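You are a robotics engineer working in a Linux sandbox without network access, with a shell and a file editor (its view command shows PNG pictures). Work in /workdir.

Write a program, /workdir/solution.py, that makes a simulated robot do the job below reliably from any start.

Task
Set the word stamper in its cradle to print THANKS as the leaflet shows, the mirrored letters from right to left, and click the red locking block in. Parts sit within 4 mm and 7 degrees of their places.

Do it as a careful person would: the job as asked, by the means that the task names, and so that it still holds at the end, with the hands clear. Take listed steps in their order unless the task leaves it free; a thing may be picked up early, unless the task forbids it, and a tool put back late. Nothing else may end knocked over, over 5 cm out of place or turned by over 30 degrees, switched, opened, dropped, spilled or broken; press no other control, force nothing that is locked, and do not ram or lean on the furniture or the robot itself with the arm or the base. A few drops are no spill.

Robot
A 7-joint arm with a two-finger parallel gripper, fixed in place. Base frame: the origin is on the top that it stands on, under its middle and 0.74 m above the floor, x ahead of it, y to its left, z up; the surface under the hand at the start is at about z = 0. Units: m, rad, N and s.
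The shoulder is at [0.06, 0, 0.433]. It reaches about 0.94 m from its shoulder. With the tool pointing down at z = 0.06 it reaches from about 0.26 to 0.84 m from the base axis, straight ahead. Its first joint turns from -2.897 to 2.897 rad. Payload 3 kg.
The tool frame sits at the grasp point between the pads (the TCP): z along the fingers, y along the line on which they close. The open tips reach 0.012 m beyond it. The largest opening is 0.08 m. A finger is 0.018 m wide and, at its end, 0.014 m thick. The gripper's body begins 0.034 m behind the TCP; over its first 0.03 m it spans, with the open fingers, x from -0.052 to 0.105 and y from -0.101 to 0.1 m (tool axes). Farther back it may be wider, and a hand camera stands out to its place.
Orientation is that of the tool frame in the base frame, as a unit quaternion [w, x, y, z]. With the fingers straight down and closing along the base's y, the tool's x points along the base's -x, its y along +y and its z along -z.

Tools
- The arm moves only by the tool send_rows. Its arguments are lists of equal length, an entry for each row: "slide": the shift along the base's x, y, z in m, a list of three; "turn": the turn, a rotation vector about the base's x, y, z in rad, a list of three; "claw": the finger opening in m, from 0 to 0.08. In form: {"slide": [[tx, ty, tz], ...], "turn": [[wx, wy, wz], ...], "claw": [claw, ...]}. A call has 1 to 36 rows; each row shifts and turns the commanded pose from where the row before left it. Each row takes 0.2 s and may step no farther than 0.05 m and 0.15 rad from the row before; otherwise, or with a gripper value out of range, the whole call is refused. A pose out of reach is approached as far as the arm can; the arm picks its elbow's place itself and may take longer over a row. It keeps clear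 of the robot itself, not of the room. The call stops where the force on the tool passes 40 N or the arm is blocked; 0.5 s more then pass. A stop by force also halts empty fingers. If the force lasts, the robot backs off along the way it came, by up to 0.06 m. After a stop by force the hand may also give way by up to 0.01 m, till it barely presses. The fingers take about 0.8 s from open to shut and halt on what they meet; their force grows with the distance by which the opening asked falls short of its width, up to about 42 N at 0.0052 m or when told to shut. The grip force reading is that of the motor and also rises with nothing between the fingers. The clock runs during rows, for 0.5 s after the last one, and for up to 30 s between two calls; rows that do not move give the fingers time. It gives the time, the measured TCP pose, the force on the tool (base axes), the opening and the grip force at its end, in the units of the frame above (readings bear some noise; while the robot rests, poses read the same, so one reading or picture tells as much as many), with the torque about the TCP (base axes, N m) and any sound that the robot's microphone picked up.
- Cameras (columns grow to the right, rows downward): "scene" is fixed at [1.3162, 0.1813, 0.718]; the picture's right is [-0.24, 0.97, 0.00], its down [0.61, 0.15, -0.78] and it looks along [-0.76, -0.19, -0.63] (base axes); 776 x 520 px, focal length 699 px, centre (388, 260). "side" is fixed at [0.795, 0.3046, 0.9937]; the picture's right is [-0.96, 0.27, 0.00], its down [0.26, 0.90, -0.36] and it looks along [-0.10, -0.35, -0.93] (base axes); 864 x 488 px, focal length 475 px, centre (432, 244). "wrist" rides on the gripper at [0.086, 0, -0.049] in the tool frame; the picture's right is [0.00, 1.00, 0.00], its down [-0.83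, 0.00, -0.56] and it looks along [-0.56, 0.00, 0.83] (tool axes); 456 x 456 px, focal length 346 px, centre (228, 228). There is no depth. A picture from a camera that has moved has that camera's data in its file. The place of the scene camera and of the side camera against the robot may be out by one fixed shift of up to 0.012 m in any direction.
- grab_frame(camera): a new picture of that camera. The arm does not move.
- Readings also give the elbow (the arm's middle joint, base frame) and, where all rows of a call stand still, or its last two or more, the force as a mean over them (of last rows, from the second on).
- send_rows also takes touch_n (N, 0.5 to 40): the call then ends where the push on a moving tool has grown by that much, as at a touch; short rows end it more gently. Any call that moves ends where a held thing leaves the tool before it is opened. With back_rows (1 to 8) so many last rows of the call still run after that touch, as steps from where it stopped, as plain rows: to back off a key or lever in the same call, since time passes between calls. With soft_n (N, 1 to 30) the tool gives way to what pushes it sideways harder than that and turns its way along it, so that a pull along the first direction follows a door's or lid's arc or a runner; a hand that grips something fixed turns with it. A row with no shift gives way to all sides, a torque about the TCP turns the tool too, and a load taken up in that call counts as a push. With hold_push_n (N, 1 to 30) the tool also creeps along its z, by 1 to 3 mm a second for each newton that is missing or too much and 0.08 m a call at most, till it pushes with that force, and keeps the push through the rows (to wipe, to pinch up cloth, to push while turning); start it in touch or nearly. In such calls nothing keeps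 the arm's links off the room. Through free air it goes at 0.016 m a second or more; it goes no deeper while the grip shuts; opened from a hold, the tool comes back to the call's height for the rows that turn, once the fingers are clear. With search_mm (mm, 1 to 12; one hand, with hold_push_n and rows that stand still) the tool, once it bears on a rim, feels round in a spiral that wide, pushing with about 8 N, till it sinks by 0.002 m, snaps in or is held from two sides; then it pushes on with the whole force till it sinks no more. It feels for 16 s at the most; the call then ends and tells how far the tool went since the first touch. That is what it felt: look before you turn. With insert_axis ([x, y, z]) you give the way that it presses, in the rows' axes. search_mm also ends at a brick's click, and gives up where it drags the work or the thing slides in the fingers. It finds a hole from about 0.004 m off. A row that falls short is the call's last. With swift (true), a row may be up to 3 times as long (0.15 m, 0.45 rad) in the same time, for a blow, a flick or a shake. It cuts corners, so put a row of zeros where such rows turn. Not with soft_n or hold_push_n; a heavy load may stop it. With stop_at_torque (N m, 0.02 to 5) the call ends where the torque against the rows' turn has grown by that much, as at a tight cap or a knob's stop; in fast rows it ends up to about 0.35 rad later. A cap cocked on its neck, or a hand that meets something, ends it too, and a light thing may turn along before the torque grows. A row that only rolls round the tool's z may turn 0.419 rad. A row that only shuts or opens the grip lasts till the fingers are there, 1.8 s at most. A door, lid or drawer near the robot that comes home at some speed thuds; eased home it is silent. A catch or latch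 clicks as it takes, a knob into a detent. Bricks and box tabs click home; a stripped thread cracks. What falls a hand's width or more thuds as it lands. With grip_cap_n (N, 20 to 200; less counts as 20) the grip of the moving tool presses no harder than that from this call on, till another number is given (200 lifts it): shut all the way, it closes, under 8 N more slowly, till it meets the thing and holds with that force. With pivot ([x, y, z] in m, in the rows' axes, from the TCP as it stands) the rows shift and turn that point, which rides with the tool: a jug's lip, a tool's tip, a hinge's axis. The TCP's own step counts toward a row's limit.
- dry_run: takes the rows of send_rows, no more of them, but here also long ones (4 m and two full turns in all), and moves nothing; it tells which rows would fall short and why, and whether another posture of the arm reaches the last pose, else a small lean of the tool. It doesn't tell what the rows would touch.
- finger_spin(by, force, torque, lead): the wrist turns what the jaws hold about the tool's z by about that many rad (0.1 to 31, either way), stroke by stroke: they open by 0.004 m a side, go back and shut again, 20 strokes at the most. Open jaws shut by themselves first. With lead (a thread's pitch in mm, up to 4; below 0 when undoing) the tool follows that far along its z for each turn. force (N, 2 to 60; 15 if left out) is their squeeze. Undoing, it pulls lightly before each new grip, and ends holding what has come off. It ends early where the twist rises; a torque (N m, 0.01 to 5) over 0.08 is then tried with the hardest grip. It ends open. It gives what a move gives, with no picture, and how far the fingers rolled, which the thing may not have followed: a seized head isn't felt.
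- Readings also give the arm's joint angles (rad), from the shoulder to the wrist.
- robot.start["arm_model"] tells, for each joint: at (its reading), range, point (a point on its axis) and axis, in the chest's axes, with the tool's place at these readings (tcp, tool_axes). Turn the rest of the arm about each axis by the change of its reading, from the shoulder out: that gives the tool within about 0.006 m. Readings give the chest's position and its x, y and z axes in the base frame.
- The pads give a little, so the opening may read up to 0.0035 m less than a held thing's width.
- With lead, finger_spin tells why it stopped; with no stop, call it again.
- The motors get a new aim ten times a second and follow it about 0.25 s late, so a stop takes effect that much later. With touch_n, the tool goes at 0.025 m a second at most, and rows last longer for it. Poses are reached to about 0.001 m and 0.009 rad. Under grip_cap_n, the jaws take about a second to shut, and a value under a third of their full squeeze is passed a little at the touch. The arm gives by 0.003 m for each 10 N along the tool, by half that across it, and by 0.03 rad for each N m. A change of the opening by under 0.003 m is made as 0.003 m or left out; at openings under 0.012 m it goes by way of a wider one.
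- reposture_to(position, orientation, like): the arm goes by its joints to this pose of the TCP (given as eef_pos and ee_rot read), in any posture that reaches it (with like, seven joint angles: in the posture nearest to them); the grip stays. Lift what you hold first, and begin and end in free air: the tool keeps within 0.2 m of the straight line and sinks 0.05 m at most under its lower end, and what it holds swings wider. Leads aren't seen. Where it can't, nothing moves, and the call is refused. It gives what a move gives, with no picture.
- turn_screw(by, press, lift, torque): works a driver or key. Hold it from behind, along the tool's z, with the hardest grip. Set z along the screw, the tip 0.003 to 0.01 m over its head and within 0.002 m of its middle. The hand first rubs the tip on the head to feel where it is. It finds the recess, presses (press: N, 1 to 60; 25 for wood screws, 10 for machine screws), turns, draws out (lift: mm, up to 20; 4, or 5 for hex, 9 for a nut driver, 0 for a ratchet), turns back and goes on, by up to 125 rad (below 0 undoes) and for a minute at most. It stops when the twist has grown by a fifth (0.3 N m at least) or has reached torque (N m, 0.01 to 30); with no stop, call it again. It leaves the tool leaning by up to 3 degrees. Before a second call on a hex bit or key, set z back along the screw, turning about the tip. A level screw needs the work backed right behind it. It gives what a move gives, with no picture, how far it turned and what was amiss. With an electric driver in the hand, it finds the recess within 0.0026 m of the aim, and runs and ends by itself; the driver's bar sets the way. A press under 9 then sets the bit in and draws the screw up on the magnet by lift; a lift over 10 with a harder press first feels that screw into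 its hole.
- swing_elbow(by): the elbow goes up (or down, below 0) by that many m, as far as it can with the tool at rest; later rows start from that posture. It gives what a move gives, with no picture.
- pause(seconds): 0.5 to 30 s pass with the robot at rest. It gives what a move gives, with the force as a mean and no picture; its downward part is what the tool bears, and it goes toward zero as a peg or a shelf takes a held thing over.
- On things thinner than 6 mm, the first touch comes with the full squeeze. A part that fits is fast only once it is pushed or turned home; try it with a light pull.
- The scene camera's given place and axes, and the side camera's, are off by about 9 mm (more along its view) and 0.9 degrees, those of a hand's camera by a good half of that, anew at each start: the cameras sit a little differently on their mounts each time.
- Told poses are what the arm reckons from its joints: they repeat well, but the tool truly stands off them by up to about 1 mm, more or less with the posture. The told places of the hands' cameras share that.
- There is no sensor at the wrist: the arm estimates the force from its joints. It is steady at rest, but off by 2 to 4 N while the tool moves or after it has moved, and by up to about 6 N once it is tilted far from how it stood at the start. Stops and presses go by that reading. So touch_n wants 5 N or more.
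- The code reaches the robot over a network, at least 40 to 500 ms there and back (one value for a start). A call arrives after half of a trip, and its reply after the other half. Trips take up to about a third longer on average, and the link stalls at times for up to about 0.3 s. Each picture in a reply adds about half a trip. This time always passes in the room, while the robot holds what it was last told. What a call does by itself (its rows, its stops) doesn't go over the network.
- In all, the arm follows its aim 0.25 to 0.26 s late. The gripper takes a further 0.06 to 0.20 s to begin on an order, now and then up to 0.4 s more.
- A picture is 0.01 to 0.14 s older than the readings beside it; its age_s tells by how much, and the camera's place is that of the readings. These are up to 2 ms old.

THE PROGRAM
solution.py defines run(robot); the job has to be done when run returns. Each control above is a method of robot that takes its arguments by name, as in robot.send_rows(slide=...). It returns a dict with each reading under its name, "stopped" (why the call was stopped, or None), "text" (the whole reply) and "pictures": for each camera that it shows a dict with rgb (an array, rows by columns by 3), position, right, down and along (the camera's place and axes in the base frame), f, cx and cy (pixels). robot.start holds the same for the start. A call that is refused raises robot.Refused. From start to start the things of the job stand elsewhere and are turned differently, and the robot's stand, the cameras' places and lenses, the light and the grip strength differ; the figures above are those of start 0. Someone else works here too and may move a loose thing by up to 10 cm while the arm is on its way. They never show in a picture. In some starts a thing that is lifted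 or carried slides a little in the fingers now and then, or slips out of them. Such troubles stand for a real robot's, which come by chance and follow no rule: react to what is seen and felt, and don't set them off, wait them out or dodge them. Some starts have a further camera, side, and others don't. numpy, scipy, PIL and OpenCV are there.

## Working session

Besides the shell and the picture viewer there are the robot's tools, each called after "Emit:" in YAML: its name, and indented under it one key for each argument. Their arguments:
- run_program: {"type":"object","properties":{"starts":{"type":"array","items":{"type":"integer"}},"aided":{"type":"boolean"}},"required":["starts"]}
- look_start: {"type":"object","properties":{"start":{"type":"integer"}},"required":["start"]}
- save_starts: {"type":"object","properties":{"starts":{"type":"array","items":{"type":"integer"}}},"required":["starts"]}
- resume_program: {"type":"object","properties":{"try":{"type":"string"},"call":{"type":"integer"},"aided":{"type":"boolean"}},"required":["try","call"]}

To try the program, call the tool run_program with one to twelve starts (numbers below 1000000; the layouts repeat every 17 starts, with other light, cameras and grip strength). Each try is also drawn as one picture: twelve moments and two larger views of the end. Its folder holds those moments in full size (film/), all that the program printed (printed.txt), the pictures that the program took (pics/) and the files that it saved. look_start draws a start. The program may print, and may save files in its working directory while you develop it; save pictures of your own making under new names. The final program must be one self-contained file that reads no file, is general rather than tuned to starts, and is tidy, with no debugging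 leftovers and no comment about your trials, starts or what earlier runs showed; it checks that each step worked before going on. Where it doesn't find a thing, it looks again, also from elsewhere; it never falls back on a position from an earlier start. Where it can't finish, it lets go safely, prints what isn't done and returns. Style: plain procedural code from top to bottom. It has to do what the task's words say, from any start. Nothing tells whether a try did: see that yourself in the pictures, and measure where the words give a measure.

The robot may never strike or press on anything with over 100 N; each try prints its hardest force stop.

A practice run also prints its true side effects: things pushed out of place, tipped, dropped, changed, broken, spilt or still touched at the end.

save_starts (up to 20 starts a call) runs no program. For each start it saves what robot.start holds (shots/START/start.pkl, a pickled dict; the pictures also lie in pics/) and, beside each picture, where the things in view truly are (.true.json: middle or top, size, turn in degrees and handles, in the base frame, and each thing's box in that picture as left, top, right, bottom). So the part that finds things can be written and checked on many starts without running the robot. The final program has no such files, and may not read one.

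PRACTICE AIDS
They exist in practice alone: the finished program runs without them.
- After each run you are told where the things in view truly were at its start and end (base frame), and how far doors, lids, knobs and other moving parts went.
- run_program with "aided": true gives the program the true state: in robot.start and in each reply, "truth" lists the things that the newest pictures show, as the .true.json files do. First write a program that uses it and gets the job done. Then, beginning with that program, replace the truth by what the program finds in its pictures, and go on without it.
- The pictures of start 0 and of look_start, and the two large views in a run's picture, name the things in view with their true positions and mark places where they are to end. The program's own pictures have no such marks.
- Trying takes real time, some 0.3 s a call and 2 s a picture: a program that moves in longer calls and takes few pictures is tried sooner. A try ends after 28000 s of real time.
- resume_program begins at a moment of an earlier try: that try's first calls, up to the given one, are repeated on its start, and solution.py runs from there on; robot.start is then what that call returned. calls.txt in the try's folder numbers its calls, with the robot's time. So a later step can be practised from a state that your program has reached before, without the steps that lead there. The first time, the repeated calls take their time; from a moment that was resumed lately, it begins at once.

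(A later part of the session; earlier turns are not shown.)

```bash
cd /workdir && cat src/e_motion.py dbg.py ed.py lg.sh callof.sh
```

```text
# ---------------------------------------------------------------- moving the arm

SHOULDER = np.array([0.06, 0.0, 0.433])
UPPER_ARM, FOREARM = complex(0.316, 0.0825), complex(0.384, -0.0825)
WRIST_BEHIND, WRIST_ASIDE = 0.2068, 0.088
JOINT_LOW = np.array([-2.86, -1.72, -2.86, 0.10, -2.86, -0.57, -3.64])
JOINT_HIGH = np.array([2.86, 1.72, 2.86, 3.03, 2.86, 3.12, 2.07])
WRIST_MIDDLE = 45 * DEG


class Trouble(Exception):
    """The job can't be taken further."""


class Lost(Exception):
    """The thing in work has left the hand, or isn't where it was."""


def note(cell, reply):
    cell.reply = reply
    cell.sounds += [line for line in reply["text"].splitlines() if line.startswith("heard")]
    dbg('sound', cell.sounds[-1]) if 'heard' in reply["text"] else 0
    cell.tool = rigid(Rotation.from_quat(np.roll(reply["ee_rot"], -1)).as_matrix(), reply["eef_pos"])
    if cell.held and (reply["opening"] < 8 * MM or "left the tool" in (reply["stopped"] or "")):
        dbg('DROP', cell.held, v6(cell.tool), reply["time"], reply["opening"], (reply["stopped"] or "")[:60])
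        cell.poses[cell.held] = resting(cell.held, cell.tool @ cell.in_hand)
        cell.held, cell.aim, cell.lock_tried = None, cell.tool, False
        raise Lost


def polar(pose):
    """A tool pose as bearing, radius and height about the first joint, two angles of lean, and the wrist's turn."""
    x, y = pose[:2, 3] - SHOULDER[:2]
    bearing = np.arctan2(y, x)
    local = flat(0, 0, -bearing) @ pose @ inv(DOWN)
    axis = np.cross(UP, local[:3, 2])
    lean = axis / max(np.linalg.norm(axis), 1e-9) * np.arctan2(np.linalg.norm(axis), local[2, 2])
    return np.array([bearing, np.hypot(x, y), pose[2, 3], *lean[:2], wrap(heading(rigid(-lean) @ local), WRIST_MIDDLE)])


def from_polar(bearing, radius, height, lean_x=0.0, lean_y=0.0, turn=0.0):
    return flat(*SHOULDER[:2], bearing) @ rigid((lean_x, lean_y, 0), (radius, 0, height)) @ flat(0, 0, turn) @ DOWN


def posture(tool):
    """The arm's plain posture, elbow up, at a tool pose: joint angles, elbow, wrist and reach to spare; or None."""
    roll = np.linspace(JOINT_LOW[6], JOINT_HIGH[6], 400)
    aside = np.stack([-np.cos(roll), np.sin(roll), 0 * roll], 1) @ tool[:3, :3].T
    wrist = apply(tool, (0, 0, -WRIST_BEHIND)) - WRIST_ASIDE * aside - SHOULDER
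    bearing = np.arctan2(wrist[:, 1], wrist[:, 0])
    outward = np.stack([np.cos(bearing), np.sin(bearing), 0 * roll], 1)
    target = wrist[:, 2] + 1j * np.hypot(wrist[:, 0], wrist[:, 1])
    upper, fore, span = abs(UPPER_ARM), abs(FOREARM), np.abs(target)
    bend = np.arccos(np.clip((upper ** 2 + span ** 2 - fore ** 2) / (2 * upper * span), -1, 1))
    elbow = upper * np.exp(1j * (np.angle(target) - bend))
    shoulder_pitch, fore_pitch = np.angle(elbow / UPPER_ARM), np.angle((target - elbow) / FOREARM) % (2 * np.pi)
    along = np.cos(fore_pitch)[:, None] * UP + np.sin(fore_pitch)[:, None] * outward
    hinge, level = np.cross(aside, tool[:3, 2]), np.cross(UP, outward)
    joints = np.stack([bearing, shoulder_pitch, 0 * roll, fore_pitch - shoulder_pitch,
                       np.arctan2((np.cross(level, hinge) * along).sum(1), (level * hinge).sum(1)),
                       np.arctan2((along * aside).sum(1), along @ tool[:3, 2]), roll], 1)
    skew, spare = (along * hinge).sum(1), upper + fore - span
    fits = ((skew * np.roll(skew, 1) <= 0) & (spare > 2 * MM) & (np.abs(joints[:, 4]) < 1.9)
            & (joints > JOINT_LOW + 0.09).all(1) & (joints < JOINT_HIGH - 0.09).all(1))
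    if not fits.any():
        return None
    k = np.argmin(np.where(fits, np.abs(joints[:, 4]), np.inf))
    return SimpleNamespace(joints=joints[k], elbow=SHOULDER + elbow[k].real * UP + elbow[k].imag * outward[k],
                           wrist=SHOULDER + wrist[k], spare=spare[k])


def in_reach(tool):
    return posture(tool) is not None


def raised(pose, height):
    return shifted(z=height) @ pose


def backed(tool, way):
    return tool @ shifted(z=-way)


def arm_solids(arm):
    """Boxes round the forearm and the wrist, with room for the elbow to swing."""
    along = (arm.elbow - arm.wrist) / np.linalg.norm(arm.elbow - arm.wrist)
    side = np.cross(UP, arm.wrist - SHOULDER)
    side /= np.linalg.norm(side)
    return solids(rigid(np.stack([np.cross(side, along), side, along], 1), arm.wrist), [box(70, 100, (-60, 390))])


def clearance(tool, opening, others, load=None):
    """The least room round the arm, the hand and what it carries; below 0 also where the pose is out of reach."""
    arm = posture(tool)
    if arm is None:
        return -1.0
    middles, axes, half = boxes = joined([solids(tool, HAND + fingers(opening)), arm_solids(arm)])
    over_bench = (middles[:, 2] - (np.abs(axes[:, 2]) * half).sum(1)).min()
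    if load is not None:
        boxes = joined([boxes, solids(tool @ load[0], load[1])])
    return min(gap(boxes, others), 4 * (over_bench - 1.2 * MM))


def load_of(cell):
    return (cell.in_hand, bulk(cell.held)) if cell.held else None


def straight(start, goal, step=0.02, turn=0.08):
    count = int(np.ceil(max(distance(start, goal) / step, angle_between(start, goal) / turn, 1)))
    twist, shift = rotvec(goal @ inv(start)), goal[:3, 3] - start[:3, 3]
    return [rigid(rigid(twist * t)[:3, :3] @ start[:3, :3], start[:3, 3] + shift * t)
            for t in np.linspace(0, 1, count + 1)[1:]]


def route(start, goal, height, radius=0.5):
    """Poses up to a height, round the first joint and down; the wrist turns no nearer the robot than radius."""
    a, b = polar(start), polar(goal)
    stops = np.array([a, a, a, b, b, b])
    stops[1:5, 2] = np.maximum(stops[1:5, 2], height)
    if np.linalg.norm((a - b)[3:]) > 0.3:
        stops[2:4, 1] = np.maximum(stops[2:4, 1], radius)
    poses = []
    for p, q in zip(stops, stops[1:]):
        rows = max(distance(from_polar(*p), from_polar(*q)) / 0.028, np.linalg.norm((p - q)[[0, 3, 4, 5]]) / 0.09)
        poses += [from_polar(*(p + (q - p) * t)) for t in np.linspace(0, 1, int(np.ceil(rows - 1e-6)) + 1)[1:]]
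    return poses or [goal]


def rows_for(poses, claw):
    return dict(slide=[(b[:3, 3] - a[:3, 3]).tolist() for a, b in zip(poses, poses[1:])],
                turn=[rotvec(b @ inv(a)).tolist() for a, b in zip(poses, poses[1:])], claw=[claw] * (len(poses) - 1))


def arm_can(cell, poses):
    """Whether the arm, from its present posture, can go through these poses."""
    few = [poses[k] for k in np.unique(np.linspace(0, len(poses) - 1, 36).round().astype(int))]
    try:
        answer = cell.robot.dry_run(**rows_for([cell.aim] + few, cell.claw))
    except cell.robot.Refused:
        return False
    dbg('dry', answer["text"][:200]) if "fall short" in answer["text"] else 0
    return "fall short" not in answer["text"]


def follow(cell, poses, **options):
    """Sends the tool through these poses, one to a row. Gives False where it was stopped or fell short.

    Rows add to the arm's own aim, which it doesn't tell; cell.aim is kept near it by the poses at which it rests.
    """
    poses = [cell.aim] + poses
    for first in range(0, len(poses) - 1, 36):
        part = poses[first:first + 37]
        note(cell, cell.robot.send_rows(**rows_for(part, cell.claw), **options))
        cell.aim = part[-1]
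        astray = distance(cell.tool, cell.aim) > 8 * MM or angle_between(cell.tool, cell.aim) > 0.06
        if cell.reply["stopped"] or astray and not options:
            dbg('short', (cell.reply["stopped"] or '')[:70], v6(inv(cell.aim) @ cell.tool), cell.reply["wrist_force"], cell.reply["joint angles"])
            cell.aim = cell.tool
            return False
    if len(poses) > 2 and poses[-1] is poses[-2] and not options:
        share = 0.5 if distance(cell.tool, cell.aim) < 1.5 * MM else 0.9
        cell.aim = cell.aim @ rigid(rotvec(inv(cell.aim) @ cell.tool) / 2, (inv(cell.aim) @ cell.tool)[:3, 3] * share)
    return True


def move(cell, goal, step=0.015, **options):
    return follow(cell, straight(cell.aim, goal, step)[:-1] + [goal] * (1 if options else 2), **options)


def line_up(cell, goal, within):
    """Moves till the measured pose is within so many mm of the goal, along the tool's axes."""
    for _ in range(5):
        move(cell, goal, 0.008)
        dbg('   line', v6(inv(goal) @ cell.tool))
        if (np.abs((inv(goal) @ cell.tool)[:3, 3]) < np.array(within) * MM).all():
            break


def set_claw(cell, opening):
    if opening != cell.claw:
        cell.claw = opening
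        follow(cell, [cell.aim])


def clear_route(cell, goal, least_height=0.0):
    """The lowest route to the goal on which the hand and its load touch nothing."""
    others, load, opening = standing(cell, [cell.held]), load_of(cell), max(cell.claw, cell.reply["opening"])
    room = [min(10 * MM, clearance(pose, opening, others, load)) - 1 * MM for pose in (cell.aim, goal)]
    for height in (0.09, 0.115, 0.15, 0.22, 0.3, 0.4):
        poses = route(cell.aim, goal, max(height, least_height))
        if all(clearance(pose, opening, others, load) > (min(room) if distance(pose, cell.aim) < 0.06 else room[1])
               for pose in poses):
            return poses
    return None


def untwist(cell, goal):
    """High over the cradle, brings the arm into its plain posture, with the wrist turned as the goal needs it."""
    bearing, radius, height, *rest = polar(cell.aim)
    for stop in (from_polar(bearing, radius, max(height, 0.16), *rest), from_polar(polar(cell.cradle)[0], 0.58, 0.25, *rest)):
        poses = clear_route(cell, stop)
        if poses and arm_can(cell, poses):
            follow(cell, poses)
    home = from_polar(polar(cell.cradle)[0], 0.58, 0.3, turn=np.clip(polar(goal)[5], -1.7, 3.3))
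    dbg('untwist', cell.reply["joint angles"])
    try:
        note(cell, cell.robot.reposture_to(position=home[:3, 3].tolist(), like=posture(home).joints.tolist(),
                                           orientation=np.roll(Rotation.from_matrix(home[:3, :3]).as_quat(), 1).tolist()))
        cell.aim = cell.tool
    except cell.robot.Refused:
        pass


def raise_elbow(cell):
    if abs(cell.reply["joint angles"][2]) > 0.35:
        dbg('elbow', cell.reply["joint angles"], cell.reply["time"])
        try:
            note(cell, cell.robot.swing_elbow(by=0.2))
        except cell.robot.Refused:
            pass
        dbg('   ->', cell.reply["joint angles"], cell.reply["time"], v6(inv(cell.aim) @ cell.tool), cell.reply["stopped"])


def travel(cell, goal):
    """Takes the hand to a pose over all that stands on the bench. Gives False where it finds no way."""
    for attempt in range(3):
        if clearance(goal, max(cell.claw, cell.reply["opening"]), standing(cell, [cell.held]), load_of(cell)) < 0:
            return False
        poses = clear_route(cell, goal)
        if attempt or abs(cell.reply["joint angles"][4]) > 2.1 or poses is None:
            untwist(cell, goal)
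            poses = clear_route(cell, goal)
        if poses and arm_can(cell, poses):
            eased = straight(([cell.aim] + poses)[-2], goal, 0.012, 0.04)[:-1]
            if follow(cell, poses[:-1] + eased + [goal] * 2):
                raise_elbow(cell)
                return True
        elif attempt:
            return False
    return False


import json, time
_LOG = []
def v6(T): return np.r_[T[:3,3]*1000,rotvec(T)/DEG].round(1)
_N = [0]
def dbg(*a):
    with np.printoptions(precision=3, suppress=True, linewidth=250):
        with open('log.txt', 'a') as f: print(f'[{_N[0]}]', *a, file=f)
def dbg_truth(cell, reply):
    _N[0] += 1
    with open('snaps.jsonl', 'a') as f:
        print(json.dumps(dict(n=_N[0], time=reply.get('time'), opening=cell.reply['opening'], held=cell.held, in_hand=None if cell.in_hand is None else cell.in_hand.tolist(),
              mount=cell.mount.tolist(), cradle=None if cell.cradle is None else cell.cradle.tolist(), leaflet=None if cell.leaflet is None else cell.leaflet.tolist(),
              seated=sorted(cell.seated), poses={k: v.tolist() for k, v in cell.poses.items()}, truth=reply.get('truth'), joints=cell.reply['joint angles'])), file=f)
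def dbg_drop(cell):
    pass
def sub(f,a,b,n=1):
    f='/workdir/src/'+f
    s=open(f).read(); assert s.count(a)>=1,(f,a); assert n==0 or s.count(a)==n,(f,a,s.count(a)); open(f,'w').write(s.replace(a,b))
def cut(f,a,b,new):
    f='/workdir/src/'+f
    s=open(f).read(); i=s.index(a); j=s.index(b,i) if b else len(s); open(f,'w').write(s[:i]+new+s[j:])
B,C,D,M,J='b_shapes.py','c_vision.py','d_find.py','e_motion.py','f_job.py'
#!/bin/bash
# brief log of runs: only what is out of the ordinary
for d in "$@"; do echo "== $d"; python - $d <<'P'
import sys,re
out=[];seq=''
for l in open(sys.argv[1]+'/log.txt'):
    w=l.split(); k=w[1] if len(w)>1 else ''
    if k=='plan':
        seq+=' '+w[2][:2]+('!' if l.strip().endswith('False') else '~'); continue
    if k in('line','->','elbow','grip','press','mount','check','slid?','search','fallen','learn','leaflet') or 'changed by as' in l or 'thud' in l: continue
    if k in('seat','track') and float(w[3])>=0.55: continue
    if k=='hold' : 
        continue
    if k in('down','home') and w[2]=='True' or k=='seated' and w[3]=='True' or k=='LOST' and out and 'DROP' in out[-1]: continue
    if k=='sound': seq+=' <'+w[-1]+'>'; continue
    if 'NO CLICK' in l: seq+=' <noclick>'; continue
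    if 'NO GRIP False True' in l: seq+=' <rolled>'; continue
    if k=='DROP': seq+=' <DROP>'; l=l.split(']')[0]+']'+' '.join(l.split(']')[1].split()[:6])
    out.append(re.sub(r' +',' ',l.strip())[:130])
print(seq); print('\n'.join(out[:25]))
P
done
#!/bin/bash
# call number of the n-th picture
grep grab_frame runs/$1/calls.txt | sed -n "$2p"
```

```bash
cd /workdir && cat src/f_job.py
```

```text
# ---------------------------------------------------------------- looking

def snap(cell):
    reply = cell.robot.grab_frame(camera="wrist")
    dbg_truth(cell, reply)
    return prepare(reply["pictures"]["wrist"], cell.reply["opening"], cell.tint)


def viewpoint(cell, point, way, turn=0.0, slant=0.0):
    """The tool pose from which the camera sees a point from that far, slanting away from straight down by slant."""
    tool = flat(0, 0, polar(shifted(*point))[0] + turn) @ rigid((0, 0.598 - slant, 0)) @ DOWN
    eye = tool @ cell.mount
    return shifted(*(point - eye[:3, 2] * way - eye[:3, 3])) @ tool


def survey(cell):
    """Finds the cradle and the leaflet from high up, starting where the room's camera points."""
    scene = cell.robot.start["pictures"]["scene"]
    position, along = np.array(scene["position"]), np.array(scene["along"])
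    bearing = polar(shifted(*(position - along * position[2] / along[2])))[0]
    move(cell, raised(cell.aim, max(0.0, 0.42 - cell.aim[2, 3])), 0.025)
    pics, cradle, leaflet = [], None, None
    for side, radius, way in ((0, 0.55, 0.6), (0, 0.4, 0.45), (0, 0.7, 0.45), (-0.35, 0.55, 0.6), (0.35, 0.55, 0.6),
                              (-0.8, 0.55, 0.6), (0.8, 0.55, 0.6)):
        goal = viewpoint(cell, from_polar(bearing + side, radius, 0)[:3, 3], way, slant=0.1 + 0.15 * (radius > 0.6))
        follow(cell, route(cell.aim, goal, 0.36) + [goal] * 2)
        pics.append(snap(cell))
        cell.tint = pics[0].tint
        if cradle is None:
            cradle = find_cradle(pics[-1], cell.mount)
            bearing = bearing if cradle is None else polar(cradle)[0]
        if cradle is not None and len(pics) >= 3:
            leaflet = find_leaflet(pics, cell.mount, cradle)
        if leaflet is not None:
            cell.cradle, cell.leaflet = cradle @ flat(0, 0, np.pi * (cradle[:3, 0] @ leaflet[:3, 0] < 0)), leaflet
            return pics
    raise Trouble("the cradle and the leaflet were not found")


def measure_camera(cell, pics):
    """Looks at the cradle from all round to learn where the camera really sits on the hand."""
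    views = list(pics)
    for aside, way, turn, slant in ((0, 0.24, 0, 0.0), (0.06, 0.24, 0, 0.6), (-0.06, 0.24, 0, 0.6), (0, 0.16, 0, 0.6),
                                    (0, 0.2, 90, 0.3), (0, 0.22, 180, 0.45), (0.05, 0.24, 180, 0.7), (0, 0.16, 180, 0.6)):
        if travel(cell, viewpoint(cell, apply(cell.cradle, (0, aside, 0.015)), way, turn * DEG, slant)):
            views.append(snap(cell))
    first_guess = cell.cradle
    for rough in (True, False, False):
        sightings = [(pic.tool, sight_cradle(pic, cell.mount, cell.cradle, rough)) for pic in views]
        sightings = [sighting for sighting in sightings if sighting[1] is not None]
        if len(sightings) < 5:
            raise Trouble("the cradle could not be measured")
        cell.mount, cell.cradle, misfit = calibrate(sightings, first_guess)
    dbg('mount', v6(inv(CAMERA) @ cell.mount), 'cradle', v6(cell.cradle), len(sightings), misfit * 1000)
    leaflet = find_leaflet(pics, cell.mount, cell.cradle)
    cell.leaflet, cell.overviews = cell.leaflet if leaflet is None else leaflet, pics
    for pic in pics:
        take_stock(cell, pic)


def look_at(cell, point, way, turns=(0, 180, 90, -90), slants=(0.15, 0.35, 0.6, -0.1)):
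    """A picture of a point from that far, from the first of these sides that the hand gets to; else None."""
    for slant, turn in itertools.product(slants, turns):
        if travel(cell, viewpoint(cell, point, way, turn * DEG, slant)):
            return snap(cell)
    return None


def examine(cell, name, place):
    """Looks closely at a place from all sides. Gives True where the thing is found there, standing or fallen over."""
    views = []
    for turn in (0, -90, 90, 180):
        pic = look_at(cell, place, 0.17, [turn], (0.6, 0.35, 0.85))
        seen, strays = take_stock(cell, pic) if pic else ((), [])
        if name in seen or any(np.linalg.norm(cell.poses[other][:3, 3] - place) < 0.015 for other in seen):
            return name in seen
        views += [(pic, patch) for where, patch in strays if np.linalg.norm(where - place) < 0.025][:1]
    pose = find_fallen(views, cell.mount, name, standing(cell, [name])) if name in GLYPHS else None
    if pose is not None:
        cell.poses[name] = pose
    return pose is not None


def search(cell, name):
    """Looks for a loose thing, first round where it last was, then all over the bench, and closely at what may be it."""
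    move(cell, raised(cell.aim, max(0.0, 0.16 - cell.aim[2, 3])), 0.02)
    set_claw(cell, 0.08)
    views = []
    if name in cell.poses:
        last = cell.poses[name][:3, 3]
        views += [(last, 0.3, (0, 180)), (last, 0.3, (90, 180)), (last, 0.42, (0,))]
    views += [(from_polar(polar(cell.cradle)[0] + side, radius, 0)[:3, 3], 0.42, (0,)) for side, radius in (
        (0, 0.3), (-0.35, 0.5), (-0.25, 0.75), (0, 0.75), (0.25, 0.75), (0.35, 0.5), (0, 0.55), (0.7, 0.35), (-0.7, 0.35))]
    examined = []
    for view in views:
        pic = look_at(cell, *view)
        seen, strays = take_stock(cell, pic) if pic else ((), [])
        dbg('search', name, view[0], seen, [place for place, _ in strays])
        if name in seen:
            return
        for place in sorted((place for place, _ in strays), key=lambda place: np.linalg.norm(place - view[0]))[:3]:
            known = examined + [pose[:3, 3] for other, pose in cell.poses.items() if other != name]
            if all(np.linalg.norm(place - other) > 0.018 for other in known):
                examined.append(place)
                if examine(cell, name, place):
                    return
    raise Trouble(f"the {title(name)} was not found")


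def title(name):
    return f"letter {name}" if name in GLYPHS else {"lock": "locking block", "channel": "channel"}[name]


def track(cell, pics, name, doubt):
    """Whether the pictures show a loose thing within doubt of where it was; if so, its pose is brought up to date."""
    pose = cell.poses[name]
    spans, cover = spans_for(pics[-1], cell.mount, pose, min(doubt, 2.5 * MM)), standing(cell, [name])
    pose, found = best_of(refine(pics, cell.mount, MODELS[name], pose @ shifted(x), spans, cover=cover)
                          for x in ((-doubt, 0, doubt) if doubt > 2.5 * MM else (0,)))
    dbg('track', name, round(found, 2), v6(inv(cell.poses[name]) @ pose))
    if found > 0.5:
        cell.poses[name] = pose
    return found > 0.5


def measure_hold(cell, pic):
    """Finds whether the held thing has slid between the fingers. Gives False where its edges aren't found."""
    axes, before = pic.tool[:3, :3], pic.tool @ cell.in_hand
    firm = np.array([0.3 * MM, 0.3 * MM, 0.3 * MM, 0.002, 0.002, 0.002])
    loose = np.array([2 * MM, 0.3 * MM, 4 * MM, 0.002, 0.08, 0.002])
    pose, found = refine([pic], cell.mount, cell.looks, before, (2, 2), firm, axes)
    dbg('hold', cell.held, round(found, 2), v6(inv(pic.tool) @ pose @ inv(cell.in_hand)))
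    if found < 0.8:
        guesses = [pic.tool @ rigid((0, pitch, 0), (0, 0, z * MM)) @ cell.in_hand
                   for z, pitch in itertools.product((-4, -2, 0, 2, 4, 6, 8), (-0.12, 0, 0.12))]
        pose, better = best_of(refine([pic], cell.mount, cell.looks, guess, (4, 3, 2, 2), loose, axes) for guess in guesses)
        dbg('   slid?', round(better, 2), v6(inv(pic.tool) @ pose @ inv(cell.in_hand)))
        if better > max(found + 0.12, 0.45):
            cell.in_hand, found = inv(pic.tool) @ pose, better
    return found > 0.33


def measure_cradle(cell, pic):
    """Brings the cradle's pose up to date. Gives False where it is in sight but not in its place."""
    cover = [solids(cell.poses[name], bulk(name)) for name in cell.seated]
    cover += [solids(pic.tool @ cell.in_hand, bulk(cell.held))] if cell.held else []
    slack = np.array([2 * MM, 2 * MM, 0.05 * MM, 0.001, 0.001, 0.01])
    pose, found = refine([pic], cell.mount, CRADLE, cell.cradle, (6, 4, 3, 2, 2), slack, cover=joined(cover))
    dbg('seat cradle', round(found, 2), v6(inv(cell.cradle) @ pose))
    if found > 0.45:
        cell.cradle = pose
    return found > 0.45 or found == 0


def measure_channel(cell, pic):
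    """Brings the poses of the seated channel and all in it up to date. Gives False where it isn't in its place."""
    cover = [standing(cell, cell.poses.keys() - (cell.seated - {"channel"}))]
    cover = joined(cover + ([solids(pic.tool @ cell.in_hand, bulk(cell.held))] if cell.held else []))
    before, seat = cell.poses["channel"], seat_of(cell, "channel")
    local = inv(seat) @ before
    end_in_view = in_view(pic, cell.mount, apply(before, corners(box((-84, -78), 14, (44, 44)))), cover)
    slack = np.array([(3 if end_in_view else 0.1) * MM, 3 * MM, 0.5 * MM, 0.004, 0.002, 0.03])
    fits = []
    for guess in [flat(*local[:2, 3], heading(local))] + [shifted(x * MM) for x in (0, -1.5, 1.5, -3, 3)] * end_in_view:
        if best_of(fits)[1] < 0.75:
            fits.append(refine([pic], cell.mount, CHANNEL, seat @ guess, (6, 4, 3, 2, 2), slack, seat[:3, :3], cover))
    pose, found = best_of(fits)
    dbg('seat channel', round(found, 2), end_in_view, v6(inv(before) @ pose))
    for name in cell.seated if found > 0.45 else ():
        cell.poses[name] = pose @ inv(before) @ cell.poses[name]
    return found > 0.45


def in_its_seat(cell, pic, name):
    """Whether a picture from above shows a thing in its place, the right way round."""
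    seat = seat_of(cell, name)
    if name == "channel":
        pose, right = cell.poses[name], shows_red(pic, cell.mount, cell.poses[name], RED_END)
    elif name == "lock":
        pose, right = seat, shows_red(pic, cell.mount, seat, box(5, 8, (11.5, 11.5)))
    else:
        score, read, pose = read_face(pic, cell.mount, seat @ GLYPH_FACE, 5, GLYPHS)
        right = read == name and score > 0.65
        dbg('   check', name, read, round(score, 2), v6(inv(seat) @ pose)[:2])
    dbg('   seated', name, right, v6(inv(seat) @ pose)) if name not in WORD else 0
    return right and distance(pose, seat) < 3.6 * MM and angle_between(pose, seat) < 6 * DEG


def review(cell):
    """Looks the stamper over. What isn't seen in its seat, from any of three sides, no longer counts as seated."""
    set_claw(cell, 0.08)
    doubtful = set(cell.seated)
    for turns in ((180, 0), (0, 90), (90, -90)):
        pic = look_at(cell, apply(cell.cradle, (0, 0, 0.05)), 0.19, turns) if doubtful else None
        if pic and measure_cradle(cell, pic) and measure_channel(cell, pic):
            doubtful = {name for name in doubtful if not in_its_seat(cell, pic, name)}
    dbg('NOT SEATED', doubtful) if doubtful else 0
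    cell.seated -= doubtful


# ---------------------------------------------------------------- choosing grips

GRIP_HEIGHT = 24.5 * MM
LOCK_WIDER_THAN = 22.65 * MM


def seat_of(cell, name):
    """The pose in which a thing is to end."""
    if name == "channel":
        return cell.cradle @ shifted(z=SLOT[0, 2])
    along = 59 - 20.05 * WORD.index(name) if name in WORD else -60.1
    return cell.poses["channel"] @ shifted(along * MM, 0, TROUGH[0, 2] - body(name)[0, 2])


def fitting_turns(cell, name):
    """The turns after which a thing fits as well. The lock's top and foot look alike till it has been tried."""
    return alike(name) if name != "lock" else HALF_TURNS[:2] if cell.lock_tried else HALF_TURNS


def upright(cell, name, pose):
    return any((pose @ turn)[2, 2] > 0.9 for turn in fitting_turns(cell, name))


def closing_frames(name, pose):
    """Frames in a thing's body, with y along a line on which the fingers can close on it and z up; and its width."""
    low, high = body(name)
    for axis, side in itertools.product([1] if name == "channel" else range(3), (-1, 1)):
        across = side * pose[:3, axis]
        if abs(across[2]) < 0.6:
            level = np.cross(across, UP) / np.linalg.norm(across[:2])
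            axes = np.stack([level, across, np.cross(level, across)], 1)
            yield rigid(axes, apply(pose, (low + high) / 2)), high[axis] - low[axis]


def free_opening(tool, width, others):
    """The opening with which the hand can come in to this grip untouched, or None."""
    for spare, room in ((14, 4), (8, 2), (5, 0.5)):
        if all(clearance(backed(tool, way), width + spare * MM, others) > room * MM for way in (0, 0.02, 0.045, 0.07)):
            return width + spare * MM
    return None


def awkwardness(tool):
    arm = posture(tool)
    if arm is None:
        return np.inf
    twist, bend, roll = abs(arm.joints[4]), arm.joints[5], abs(arm.joints[6] + WRIST_MIDDLE)
    return 0.3 * twist + 2 * max(0, 0.15 - bend) + 0.1 * roll + max(0, roll - 2.2) + max(0, 1 - arm.spare / 0.02)


def direct_grips(cell, name, pose):
    """Grips from which a thing that stands upright can go straight to its seat: cost, pose, tool pose and width."""
    if name == "channel":
        grips = [(abs(x) / 30 + abs(lean) / 30, flat(x * MM, 0, turn, 0.04) @ rigid((0, lean * DEG, 0)) @ DOWN)
                 for x in (0, 15, -15, 30, -30) for turn in (0, np.pi) for lean in (0, 10, -10, 20, -20)]
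    else:
        point = shifted(-(2.5 if name in WORD else 4) * MM, 0, GRIP_HEIGHT + body(name)[0, 2])
        seen_from_free_side = in_reach(seat_of(cell, name) @ point @ DOWN)
        grips = [(0, point @ flat(0, 0, 0 if seen_from_free_side else np.pi) @ DOWN)]
    for same, (cost, grip) in itertools.product(fitting_turns(cell, name), grips):
        if (pose @ same)[2, 2] > 0.9:
            cost += awkwardness(pose @ same @ grip) + awkwardness(seat_of(cell, name) @ grip)
            yield cost, pose @ same, pose @ same @ grip, 2 * body(name)[1, 1], None


def spots(cell, name):
    """Free places on the bench, well within reach, the roomiest first."""
    others, found = standing(cell, [name]), []
    for side, radius in itertools.product(np.arange(-0.4, 0.41, 0.05), np.arange(0.5, 0.72, 0.03)):
        spot = from_polar(polar(cell.cradle)[0] + side, radius, 0) @ inv(DOWN)
        ring = apply(spot, [[(0.07 * np.cos(a), 0.07 * np.sin(a), 0) for a in np.arange(0, 6.2, 0.3)]])
        green = np.any([sample(pic.redness, project(pic, cell.mount, ring), 1.0) < 0.2 for pic in cell.overviews], 0)
        room = gap(solids(spot, [box(1, 1, (0, 30))]), others)
        if green.mean() > 0.85 and room > 0.045:
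            found.append((min(room, 0.11) - 0.1 * abs(radius - 0.6) - 0.04 * distance(spot, cell.poses[name]), spot))
    return [spot for _, spot in sorted(found, key=lambda entry: -entry[0])]


def tipping_grips(cell, name, pose):
    """Grips with which a block can be tipped on to its foot, or on to a side if it stands on its head."""
    for (frame, width), (lean, tip) in itertools.product(closing_frames(name, pose), ((48, -80), (-32, 80))):
        quarter = frame @ rigid((0, np.sign(tip) * np.pi / 2, 0)) @ inv(frame) @ pose
        if upright(cell, name, quarter) or pose[2, 2] < -0.9:
            tool = backed(raised(frame, 1 * MM) @ rigid((0, lean * DEG, 0)) @ DOWN, 12 * MM)
            tipped = resting(name, rigid((0, tip * DEG, 0)) @ inv(frame) @ pose)
            yield awkwardness(tool) + 0.5 * (lean < 0), pose, tool, width, tipped


def shifting_grips(cell, name, pose):
    """Grips with which a thing that is hard to get at can be moved to a free place, to rest there as it does now."""
    if name == "channel":
        offsets, depths, rolls = (0, 20, -20, 40, -40), [3], (0, 12, -12, 20, -20, 26, -26, 32, -32)
    else:
        offsets, depths, rolls = (0, 5, -5), (8, 11, 15), [0]
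    for (frame, width), offset, depth, roll, lean in itertools.product(
            closing_frames(name, pose), offsets, depths, np.array(rolls) * DEG, np.arange(-40, 51, 10) * DEG):
        tool = backed(frame @ rigid((roll, 0, 0), (offset * MM, 0, 0)) @ rigid((0, lean, 0)) @ DOWN, depth * MM)
        cost = awkwardness(tool) + 2 * abs(lean) + 8 * abs(roll) + abs(offset / max(offsets)) + depth / 5
        stance = settled(name, inv(flat(*frame[:2, 3], heading(frame))) @ pose) if cost < np.inf else None
        yield cost, pose, tool, width * np.cos(roll) + 14 * MM * abs(np.sin(roll)), stance


def plans(cell, name, pose, places, may_shift=True):
    """The workable next moves for a thing, best first: the grip on it, the opening, its width, and where it goes."""
    others, rest = standing(cell, [name]), settled(name, pose)
    on_bench = distance(pose, rest) < 3 * MM and angle_between(pose, rest) < 6 * DEG
    for kind in [direct_grips if upright(cell, name, pose) else tipping_grips] * int(on_bench) + [shifting_grips] * may_shift:
        for cost, start, tool, width, stance in sorted(kind(cell, name, pose), key=lambda option: option[0]):
            opening = free_opening(tool, width, others) if cost < np.inf else None
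            if opening is None:
                continue
            plan = SimpleNamespace(pose=start, grip=inv(start) @ tool, opening=opening, width=width, goal=None,
                                   shifts=kind is shifting_grips)
            if stance is not None:
                plan.goal = free_goal(cell, name, plan, stance, places, plan.shifts)
            if stance is None or plan.goal is not None:
                yield plan


def free_goal(cell, name, plan, stance, places, look_ahead):
    """Where on the bench a thing can best be set down in this stance, or None."""
    others = standing(cell, [name])
    goals = [spot @ flat(0, 0, turn * np.pi / 2) @ stance for spot in places for turn in range(4)]
    costs = [awkwardness(goal @ plan.grip) + 0.01 * rank for rank, goal in enumerate(goals)]
    for k in np.argsort(costs):
        if (costs[k] < np.inf and free_opening(goals[k] @ plan.grip, plan.width + 2 * MM, others)
                and gap(solids(goals[k], bulk(name)), others) > 8 * MM
                and (not look_ahead or any(plans(cell, name, goals[k], places, False)))):
            return goals[k]
    return None


# ---------------------------------------------------------------- handling

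def pick(cell, name):
    """Takes a thing up. Gives the plan that goes with the grip, or None where it has to be tried afresh."""
    for plan in itertools.islice(plans(cell, name, cell.poses[name], spots(cell, name)[:8]), 8):
        dbg('plan', name, polar(plan.pose @ plan.grip).round(2), plan.opening, plan.goal is not None and polar(plan.goal @ plan.grip).round(2))
        set_claw(cell, plan.opening)
        tool = plan.pose @ plan.grip
        if travel(cell, backed(tool, 0.07)) and arm_can(cell, straight(cell.aim, tool)):
            break
    else:
        raise Trouble(f"the hand finds no way to the {title(name)}")
    pic = snap(cell)
    if name not in take_stock(cell, pic)[0]:
        if not track(cell, [pic], name, 4 * MM):
            raise Lost
        if name in WORD and plan.goal is None and read_face(pic, cell.mount, cell.poses[name] @ GLYPH_FACE, 1, [name])[0] < 0.55:
            raise Lost
    pose = cell.poses[name] = nearest_like(name, cell.poses[name], plan.pose)
    if distance(pose, plan.pose) > 12 * MM or angle_between(pose, plan.pose) > 15 * DEG:
        return None
    others = standing(cell, [name])
    if min(clearance(backed(pose @ plan.grip, way), plan.opening, others) for way in (0, 0.03)) < 0:
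        return None
    line_up(cell, backed(pose @ plan.grip, 0.032), (1.5, 1.5, 1.5))
    close_up = snap(cell)
    if not track(cell, [close_up], name, 2 * MM):
        move(cell, backed(cell.aim, 0.04))
        raise Lost
    track(cell, [pic, close_up], name, 1 * MM)
    return plan if grip(cell, name, plan) else None


def grip(cell, name, plan):
    """Goes in, shuts the hand, and lifts the thing a little if it feels as wide as it should. Gives True if so."""
    pose = cell.poses[name]
    touched = not move(cell, pose @ plan.grip, 0.005, touch_n=9)
    if not touched:
        set_claw(cell, 0.0)
    width = cell.reply["opening"]
    dbg('grip', name, width, cell.reply["grasp_force"], cell.reply["wrist_force"], v6(inv(pose @ plan.grip) @ cell.tool))
    missed = touched or not -3.5 * MM < width - plan.width < 1.5 * MM
    rolled = (name == "lock" and not plan.shifts and plan.width > 0.02
              and (abs(plan.grip[1, 1]) > 0.7) != (width > LOCK_WIDER_THAN))
    if missed or rolled:
        dbg('NO GRIP', missed, rolled, width)
        set_claw(cell, plan.opening)
        move(cell, backed(cell.aim, 0.06))
        if missed:
            raise Lost
        cell.poses[name], cell.lock_tried = pose @ QUARTER_ROLL, False
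        return False
    offset = (inv(cell.tool) @ pose @ plan.grip)[:3, 3] * [1, 0, 1]
    learn_hold(cell, name, shifted(*offset) @ inv(plan.grip))
    move(cell, raised(cell.aim, 0.02), 0.008)
    dbg_drop(cell)
    return True


def learn_hold(cell, name, in_hand):
    """Notes how the thing that was just gripped lies and looks in the hand.

    The jaws hold all things in their middle, so each grip tells where the camera sees that middle.
    """
    pic = snap(cell)
    slack = np.array([0.3 * MM, 0.8 * MM, 0.3 * MM, 0.002, 0.002, 0.01])
    guesses = [in_hand, squared(name, in_hand, np.eye(3)[1])]
    fits = [refine([pic], cell.mount, MODELS[name], pic.tool @ guess, (4, 3, 2, 2), slack, pic.tool[:3, :3]) for guess in guesses]
    in_hand, (pose, found) = max(zip(guesses, fits), key=lambda entry: entry[1][1])
    if found > 0.5:
        cell.jaws_middle.append((inv(pic.tool) @ pose @ inv(in_hand))[1, 3])
    dbg('learn', name, [round(fit[1], 2) for fit in fits], np.array(cell.jaws_middle[-1:]) / MM)
    cell.held, cell.in_hand = name, shifted(y=np.median(cell.jaws_middle or [0])) @ in_hand
    cell.looks = likeness(pic, cell.mount, name, pic.tool @ cell.in_hand)


def let_go(cell):
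    """Opens the hand a little and draws it back along the fingers."""
    cell.poses[cell.held] = cell.tool @ cell.in_hand
    cell.held = None
    set_claw(cell, cell.reply["opening"] + 12 * MM)
    move(cell, backed(cell.aim, 0.02), 0.008)
    move(cell, backed(cell.aim, 0.05))


def put_down(cell, goal):
    """Sets the held thing down on the bench in this pose. Gives False where the hand doesn't get there."""
    name = cell.held
    if not travel(cell, raised(goal @ inv(cell.in_hand), 0.03)):
        return False
    measure_hold(cell, snap(cell))
    tool = resting(name, goal) @ inv(cell.in_hand)
    if clearance(tool, cell.reply["opening"], standing(cell, [name])) < 0:
        tool = resting(name, cell.aim @ cell.in_hand) @ inv(cell.in_hand)
    move(cell, raised(tool, 7 * MM), 0.008)
    move(cell, raised(tool, -1 * MM), 0.0015, touch_n=6)
    let_go(cell)
    cell.poses[name] = settled(name, cell.poses[name])
    return True


def put_aside(cell):
    """Sets the held thing down as it stands, on the best free place; failing that, on what is under it."""
    name = cell.held
    pose = cell.tool @ cell.in_hand
    plan = SimpleNamespace(grip=inv(cell.in_hand), width=cell.reply["opening"])
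    stance = settled(name, inv(flat(*pose[:2, 3], heading(cell.tool))) @ pose)
    places = spots(cell, name)
    for look_ahead in (True, False):
        goal = free_goal(cell, name, plan, stance, places[:8] if look_ahead else places, look_ahead)
        if goal is not None and put_down(cell, goal):
            return
    move(cell, resting(name, cell.aim @ cell.in_hand) @ inv(cell.in_hand), 0.005, touch_n=6)
    let_go(cell)


AIMS = {"channel": [(0, 0), (0, 0), (-1.8, 0), (1.8, 0), (0, 1.2), (0, -1.2)],
        "lock": [(0.5, 0), (1.4, 0), (0.8, 0.9), (0.8, -0.9), (2.5, 0), (-0.4, 0)],
        **dict.fromkeys(WORD, [(-4.5, 0), (-4.5, 0), (-6, 0.9), (-6, -0.9)])}


def insert(cell):
    """Lowers the held thing into its seat by sight, and slides a letter up to its neighbour. Gives True where it is in.

    It comes down well apart from the neighbour; where it bears on the rim, the next of its AIMS (mm) is tried.
    """
    name = cell.held
    measure, rim, apart = (measure_cradle, 18, 0) if name == "channel" else (measure_channel, 10, -4.5)

    def tool_at(along, across, height):
        return seat_of(cell, name) @ shifted(along * MM, across * MM, height * MM) @ inv(cell.in_hand)

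    def in_sight():
        pic = snap(cell)
        return measure_hold(cell, pic) and measure(cell, pic)

    def above_seat():
        return (inv(seat_of(cell, name)) @ cell.tool @ cell.in_hand)[2, 3] / MM

    if not (travel(cell, tool_at(apart, 0, rim + 30)) and in_sight()):
        return False
    for along, across in AIMS[name]:
        move(cell, tool_at(min(apart, along), across, rim + 24), 0.008)
        if move(cell, tool_at(min(apart, along), across, rim + 5), 0.004, touch_n=8) and in_sight():
            line_up(cell, tool_at(along, across, rim + 2.5), (0.6, 0.45, 1.0))
            move(cell, tool_at(along, across, 2), 0.002, touch_n=7)
            dbg('down', cell.reply["stopped"] is None, v6(inv(seat_of(cell, name)) @ cell.tool @ cell.in_hand), cell.reply["wrist_force"])
            if above_seat() < rim - 4:
                if name in WORD:
                    move(cell, shifted(*seat_of(cell, name)[:3, 0] * (0.8 - along) * MM) @ cell.aim, 0.0012, touch_n=6)
                move(cell, raised(cell.aim, -(above_seat() + 0.8) * MM), 0.001, touch_n=7)
                dbg('home', cell.reply["stopped"] is None, v6(inv(seat_of(cell, name)) @ cell.tool @ cell.in_hand), cell.reply["wrist_force"])
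                if above_seat() < 3:
                    return True
        move(cell, raised(cell.aim, (rim + 30 - above_seat()) * MM), 0.005)
        if not in_sight():
            break
    return False


def press_home(cell):
    """Pushes straight down, a little harder each time, and eases off. Gives True where the lock was heard to take."""
    start = cell.tool
    for _ in range(14):
        if clicked(cell) or cell.reply["wrist_force"][2] > 31:
            break
        drift = (start - cell.tool)[:2, 3] * 0.7
        move(cell, shifted(*drift, -1.5 * MM) @ cell.aim, 0.001, touch_n=30)
        dbg('press', v6(inv(start) @ cell.tool), cell.reply["wrist_force"])
    move(cell, raised(start, cell.tool[2, 3] - start[2, 3]), 0.002, touch_n=30)
    return clicked(cell)


def clicked(cell):
    return any("snap" in sound or "click" in sound for sound in cell.sounds)


def set_in_place(cell, name):
    """One go at a thing: to its seat if it can go straight there, else to a place and stance from which it can."""
    plan = pick(cell, name)
    if plan is None or plan.goal is not None and put_down(cell, plan.goal):
        return
    cell.sounds.clear()
    if plan.goal is not None:
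        put_aside(cell)
    elif not insert(cell):
        put_aside(cell)
        review(cell)
    elif name == "lock" and not press_home(cell):
        move(cell, raised(cell.aim, 0.016), 0.003, touch_n=15)
        move(cell, raised(cell.aim, 0.02))
        put_aside(cell)
        cell.poses[name], cell.lock_tried = cell.poses[name] @ HALF_TURNS[3], True
        dbg('NO CLICK')
    else:
        let_go(cell)
        cell.seated.add(name)
        review(cell)


def assemble(cell):
    """Works on the first thing that is not in its seat, till all are."""
    lost = False
    for _ in range(120):
        name = next((name for name in ORDER if name not in cell.seated), None)
        if name is None:
            return
        try:
            if lost or name not in cell.poses:
                search(cell, name)
            set_in_place(cell, name)
            lost = False
        except Lost:
            dbg('LOST', name)
            lost = True
    raise Trouble("too many attempts")


def withdraw(cell):
    """Sets down what the hand still holds and takes the hand up, clear of the work."""
    try:
        if cell.held:
            put_aside(cell)
    except Lost:
        pass
    move(cell, raised(cell.aim, max(0.0, 0.2 - cell.aim[2, 3])), 0.02)


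def run(robot):
    cell = SimpleNamespace(robot=robot, claw=0.08, mount=CAMERA, tint=None, cradle=None, leaflet=None, overviews=[],
                           poses={}, seated=set(), sounds=[], held=None, in_hand=None, looks=None, jaws_middle=[],
                           lock_tried=False)
    note(cell, robot.start)
    cell.aim = cell.tool
    try:
        measure_camera(cell, survey(cell))
        assemble(cell)
        print("Done: the stamper is set to print", WORD, "and the locking block has clicked in.")
    except (Trouble, robot.Refused) as why:
        print(f"Not done, since {why}. Not in place:", ", ".join(title(name) for name in ORDER if name not in cell.seated))
    withdraw(cell)
    dbg('END', cell.reply["time"])
```

```bash
cd /workdir && ls runs | tail -30; ls runs/014_start7; cat t19.py t20.py t18.py; ./lg.sh runs/014_start7 runs/014_start5
```

```text
002_start3
003_start3
004_start3
005_start3
006_start13
006_start2
006_start8
007_start2
008_start2
009_start2
010_start2
011_start0
011_start3
011_start4
012_start3
012_start4
013_start1
013_start10
013_start4
013_start5
013_start7
013_start9
014_start10
014_start11
014_start5
014_start6
014_start7
014_start8
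015_start5
calls.txt
film
film.png
log.txt
pics
printed.txt
snaps.jsonl
solution.py
import sys
from dv import *
d=sys.argv[1];S=snaps('runs/'+d)
for n in map(int,sys.argv[2].split(',')):
    c=S[n];p=pic_of(c);T={tname(t['name']):t for t in c.truth}
    ch=tpose(T['channel'])@shifted(.004);ch[2,3]=0.012
    bel=c.poses['channel']
    s=f"{n} chan true-bel {v6(inv(bel)@ch)[[0,1,2,5]].round(1)} "
    for k in 'THANKS':
        if k in T and k in c.seated: s+=f"{k}{apply(inv(ch),T[k]['centre'])[0]*1000:.1f} "
    if c.held: s+=f"| {c.held} true {(apply(inv(ch),T[c.held]['centre'])*1000).round(1)} yaw {T[c.held]['yaw']-T['channel']['yaw']} bel {v6(inv(bel)@p.tool@c.in_hand)[[0,1,2,5]].round(1)}"
    print(s)
import sys
from dv import *
ims=[];lab=[]
for a in sys.argv[1:]:
    d,name,ns=a.split(':');S=snaps('runs/'+d)
    for n in map(int,ns.split(',')):
        c=S[n];p=pic_of(c);t=[t for t in c.truth if tname(t['name'])==name]
        if not t: continue
        t=t[0];P=shifted(*t['centre']);s=scale_at(p,c.mount,P)*MM;u=project(p,c.mount,P[:3,3]);r=int(28*s)
        crop=lambda im:cv2.resize(cv2.getRectSubPix(im,(2*r,2*r),tuple(map(float,u))),(200,200),interpolation=cv2.INTER_CUBIC)
        ims.append(crop(bgr(p)));lab.append(f"{d[-2:]}:{n} {s:.1f} z{t['centre'][2]}")
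mont(ims,'v/f.png',8,None,lab)
import sys
from dv import *
ims=[];lab=[]
W=int(sys.argv[1]);raw=len(sys.argv)>2 and sys.argv[2]=='raw'
for a in sys.argv[2+raw:]:
    d,ns=a.split(':');S=snaps('runs/'+d)
    for n in ns.split(','):
        c=S[int(n)];p=pic_of(c);last=S[max(S)]
        items=[(MODELS[k],v) for k,v in c.poses.items() if k!=c.held and (k not in c.seated or k=='channel')]
        if c.held: items.append((MODELS[c.held],p.tool@c.in_hand))
        if int(n)<12: items=[(LEAFLET,S[min(12,max(S))].leaflet),(CRADLE,S[min(12,max(S))].cradle)]
        ims.append(cv2.resize(draw(p,last.mount,[] if raw else items,z=2),(W,W),interpolation=cv2.INTER_AREA));lab.append(d+':'+n)
mont(ims,'v/snaps.png',min(1700//W,len(ims)),None,lab)
== runs/014_start7
 ch! T~ T! H~ H! A! N~ N! K! S! lo~ lo~ <rolled> lo~ lo! <noclick> lo~ lo~ lo~ lo! <snap> S~
[16] down False [-0.5 0.1 12.4 0.1 0.1 0.1] [-0.5, 0.2, -0.1]
[16] home False [-0.3 0.2 11.8 0. -0.1 0.1] [0.6, 0.7, 0.3]
[18] seat cradle 0.54 [-0.2 0.5 0. -0. -0. 0.1]
[18] down False [-0.2 0.2 16.7 -0.1 0.1 -0.1] [0.9, -0.3, 1.3]
[84] down False [ 1. -1. 9.2 -0.2 0.2 0.2] [-0.5, 1.1, 3.4]
[86] down False [ 1.2 -0.5 9.1 -0.2 -0.3 -0.1] [0.5, 1.1, 2.1]
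[88] down False [0.7 1.8 9.5 0.3 0.2 0.2] [1.8, 0.7, 2.4]
[90] down False [ 1. -1.5 9.1 0.1 0.1 -0.2] [-0.8, 0.5, 2.2]
[92] down False [ 2. -0.2 8.8 0. -0.1 -0.1] [-0.6, 0.6, 2.3]
[115] NOT SEATED {'S'}
[116] track S 0.36 [ 8. -0.4 -0. 0.1 0. 9.7]
[116] LOST S
[132] END 942.4
== runs/014_start5
 ch! T! H! A! N! K! <DROP> K~ K~ <DROP> K~ K! K! S! lo~ lo~ lo! <noclick> lo~ lo~ lo~ lo! S~
[15] seat cradle 0.0 [-0. 0. 0. -0. 0. 0.]
[22] home False [ 0.2 0.5 0.9 0.1 -0.2 -0.1] [0.9, -1.1, 2.9]
[35] seated channel False [ 0.1 0.4 -0.3 0. 0. 0.3]
[45]DROP K [546.8 367.6 115.1 179.
[58]DROP K [395. 485. 31.8 145.2
[74] seated channel False [ 1.2 0.7 -0.3 0. 0. -0. ]
[81] seated channel False [ 1.1 0.7 -0.3 0. 0. 0. ]
[95] down False [-0.4 0. 10.3 0. 0.1 -0.1] [0.9, 0.2, 2.4]
[97] down False [ 0.6 0.2 10.2 -0. -0. -0.1] [0.8, 1.7, 1.2]
[99] down False [ 0.5 0.8 10.1 0. 0.1 0.2] [1.6, 0.2, 2.1]
[101] down False [ 0.6 -1.1 10.1 -0.4 -0.3 -0. ] [1.2, 2.2, 2.2]
[128] seated channel False [ 0.9 0.6 -0.3 0. 0. -0.1]
[130] NOT SEATED {'S'}
[131] track S 0.47 [ 5.1 0. -0. 0. 0. 6.6]
[131] LOST S
[147] END 1085.6
```

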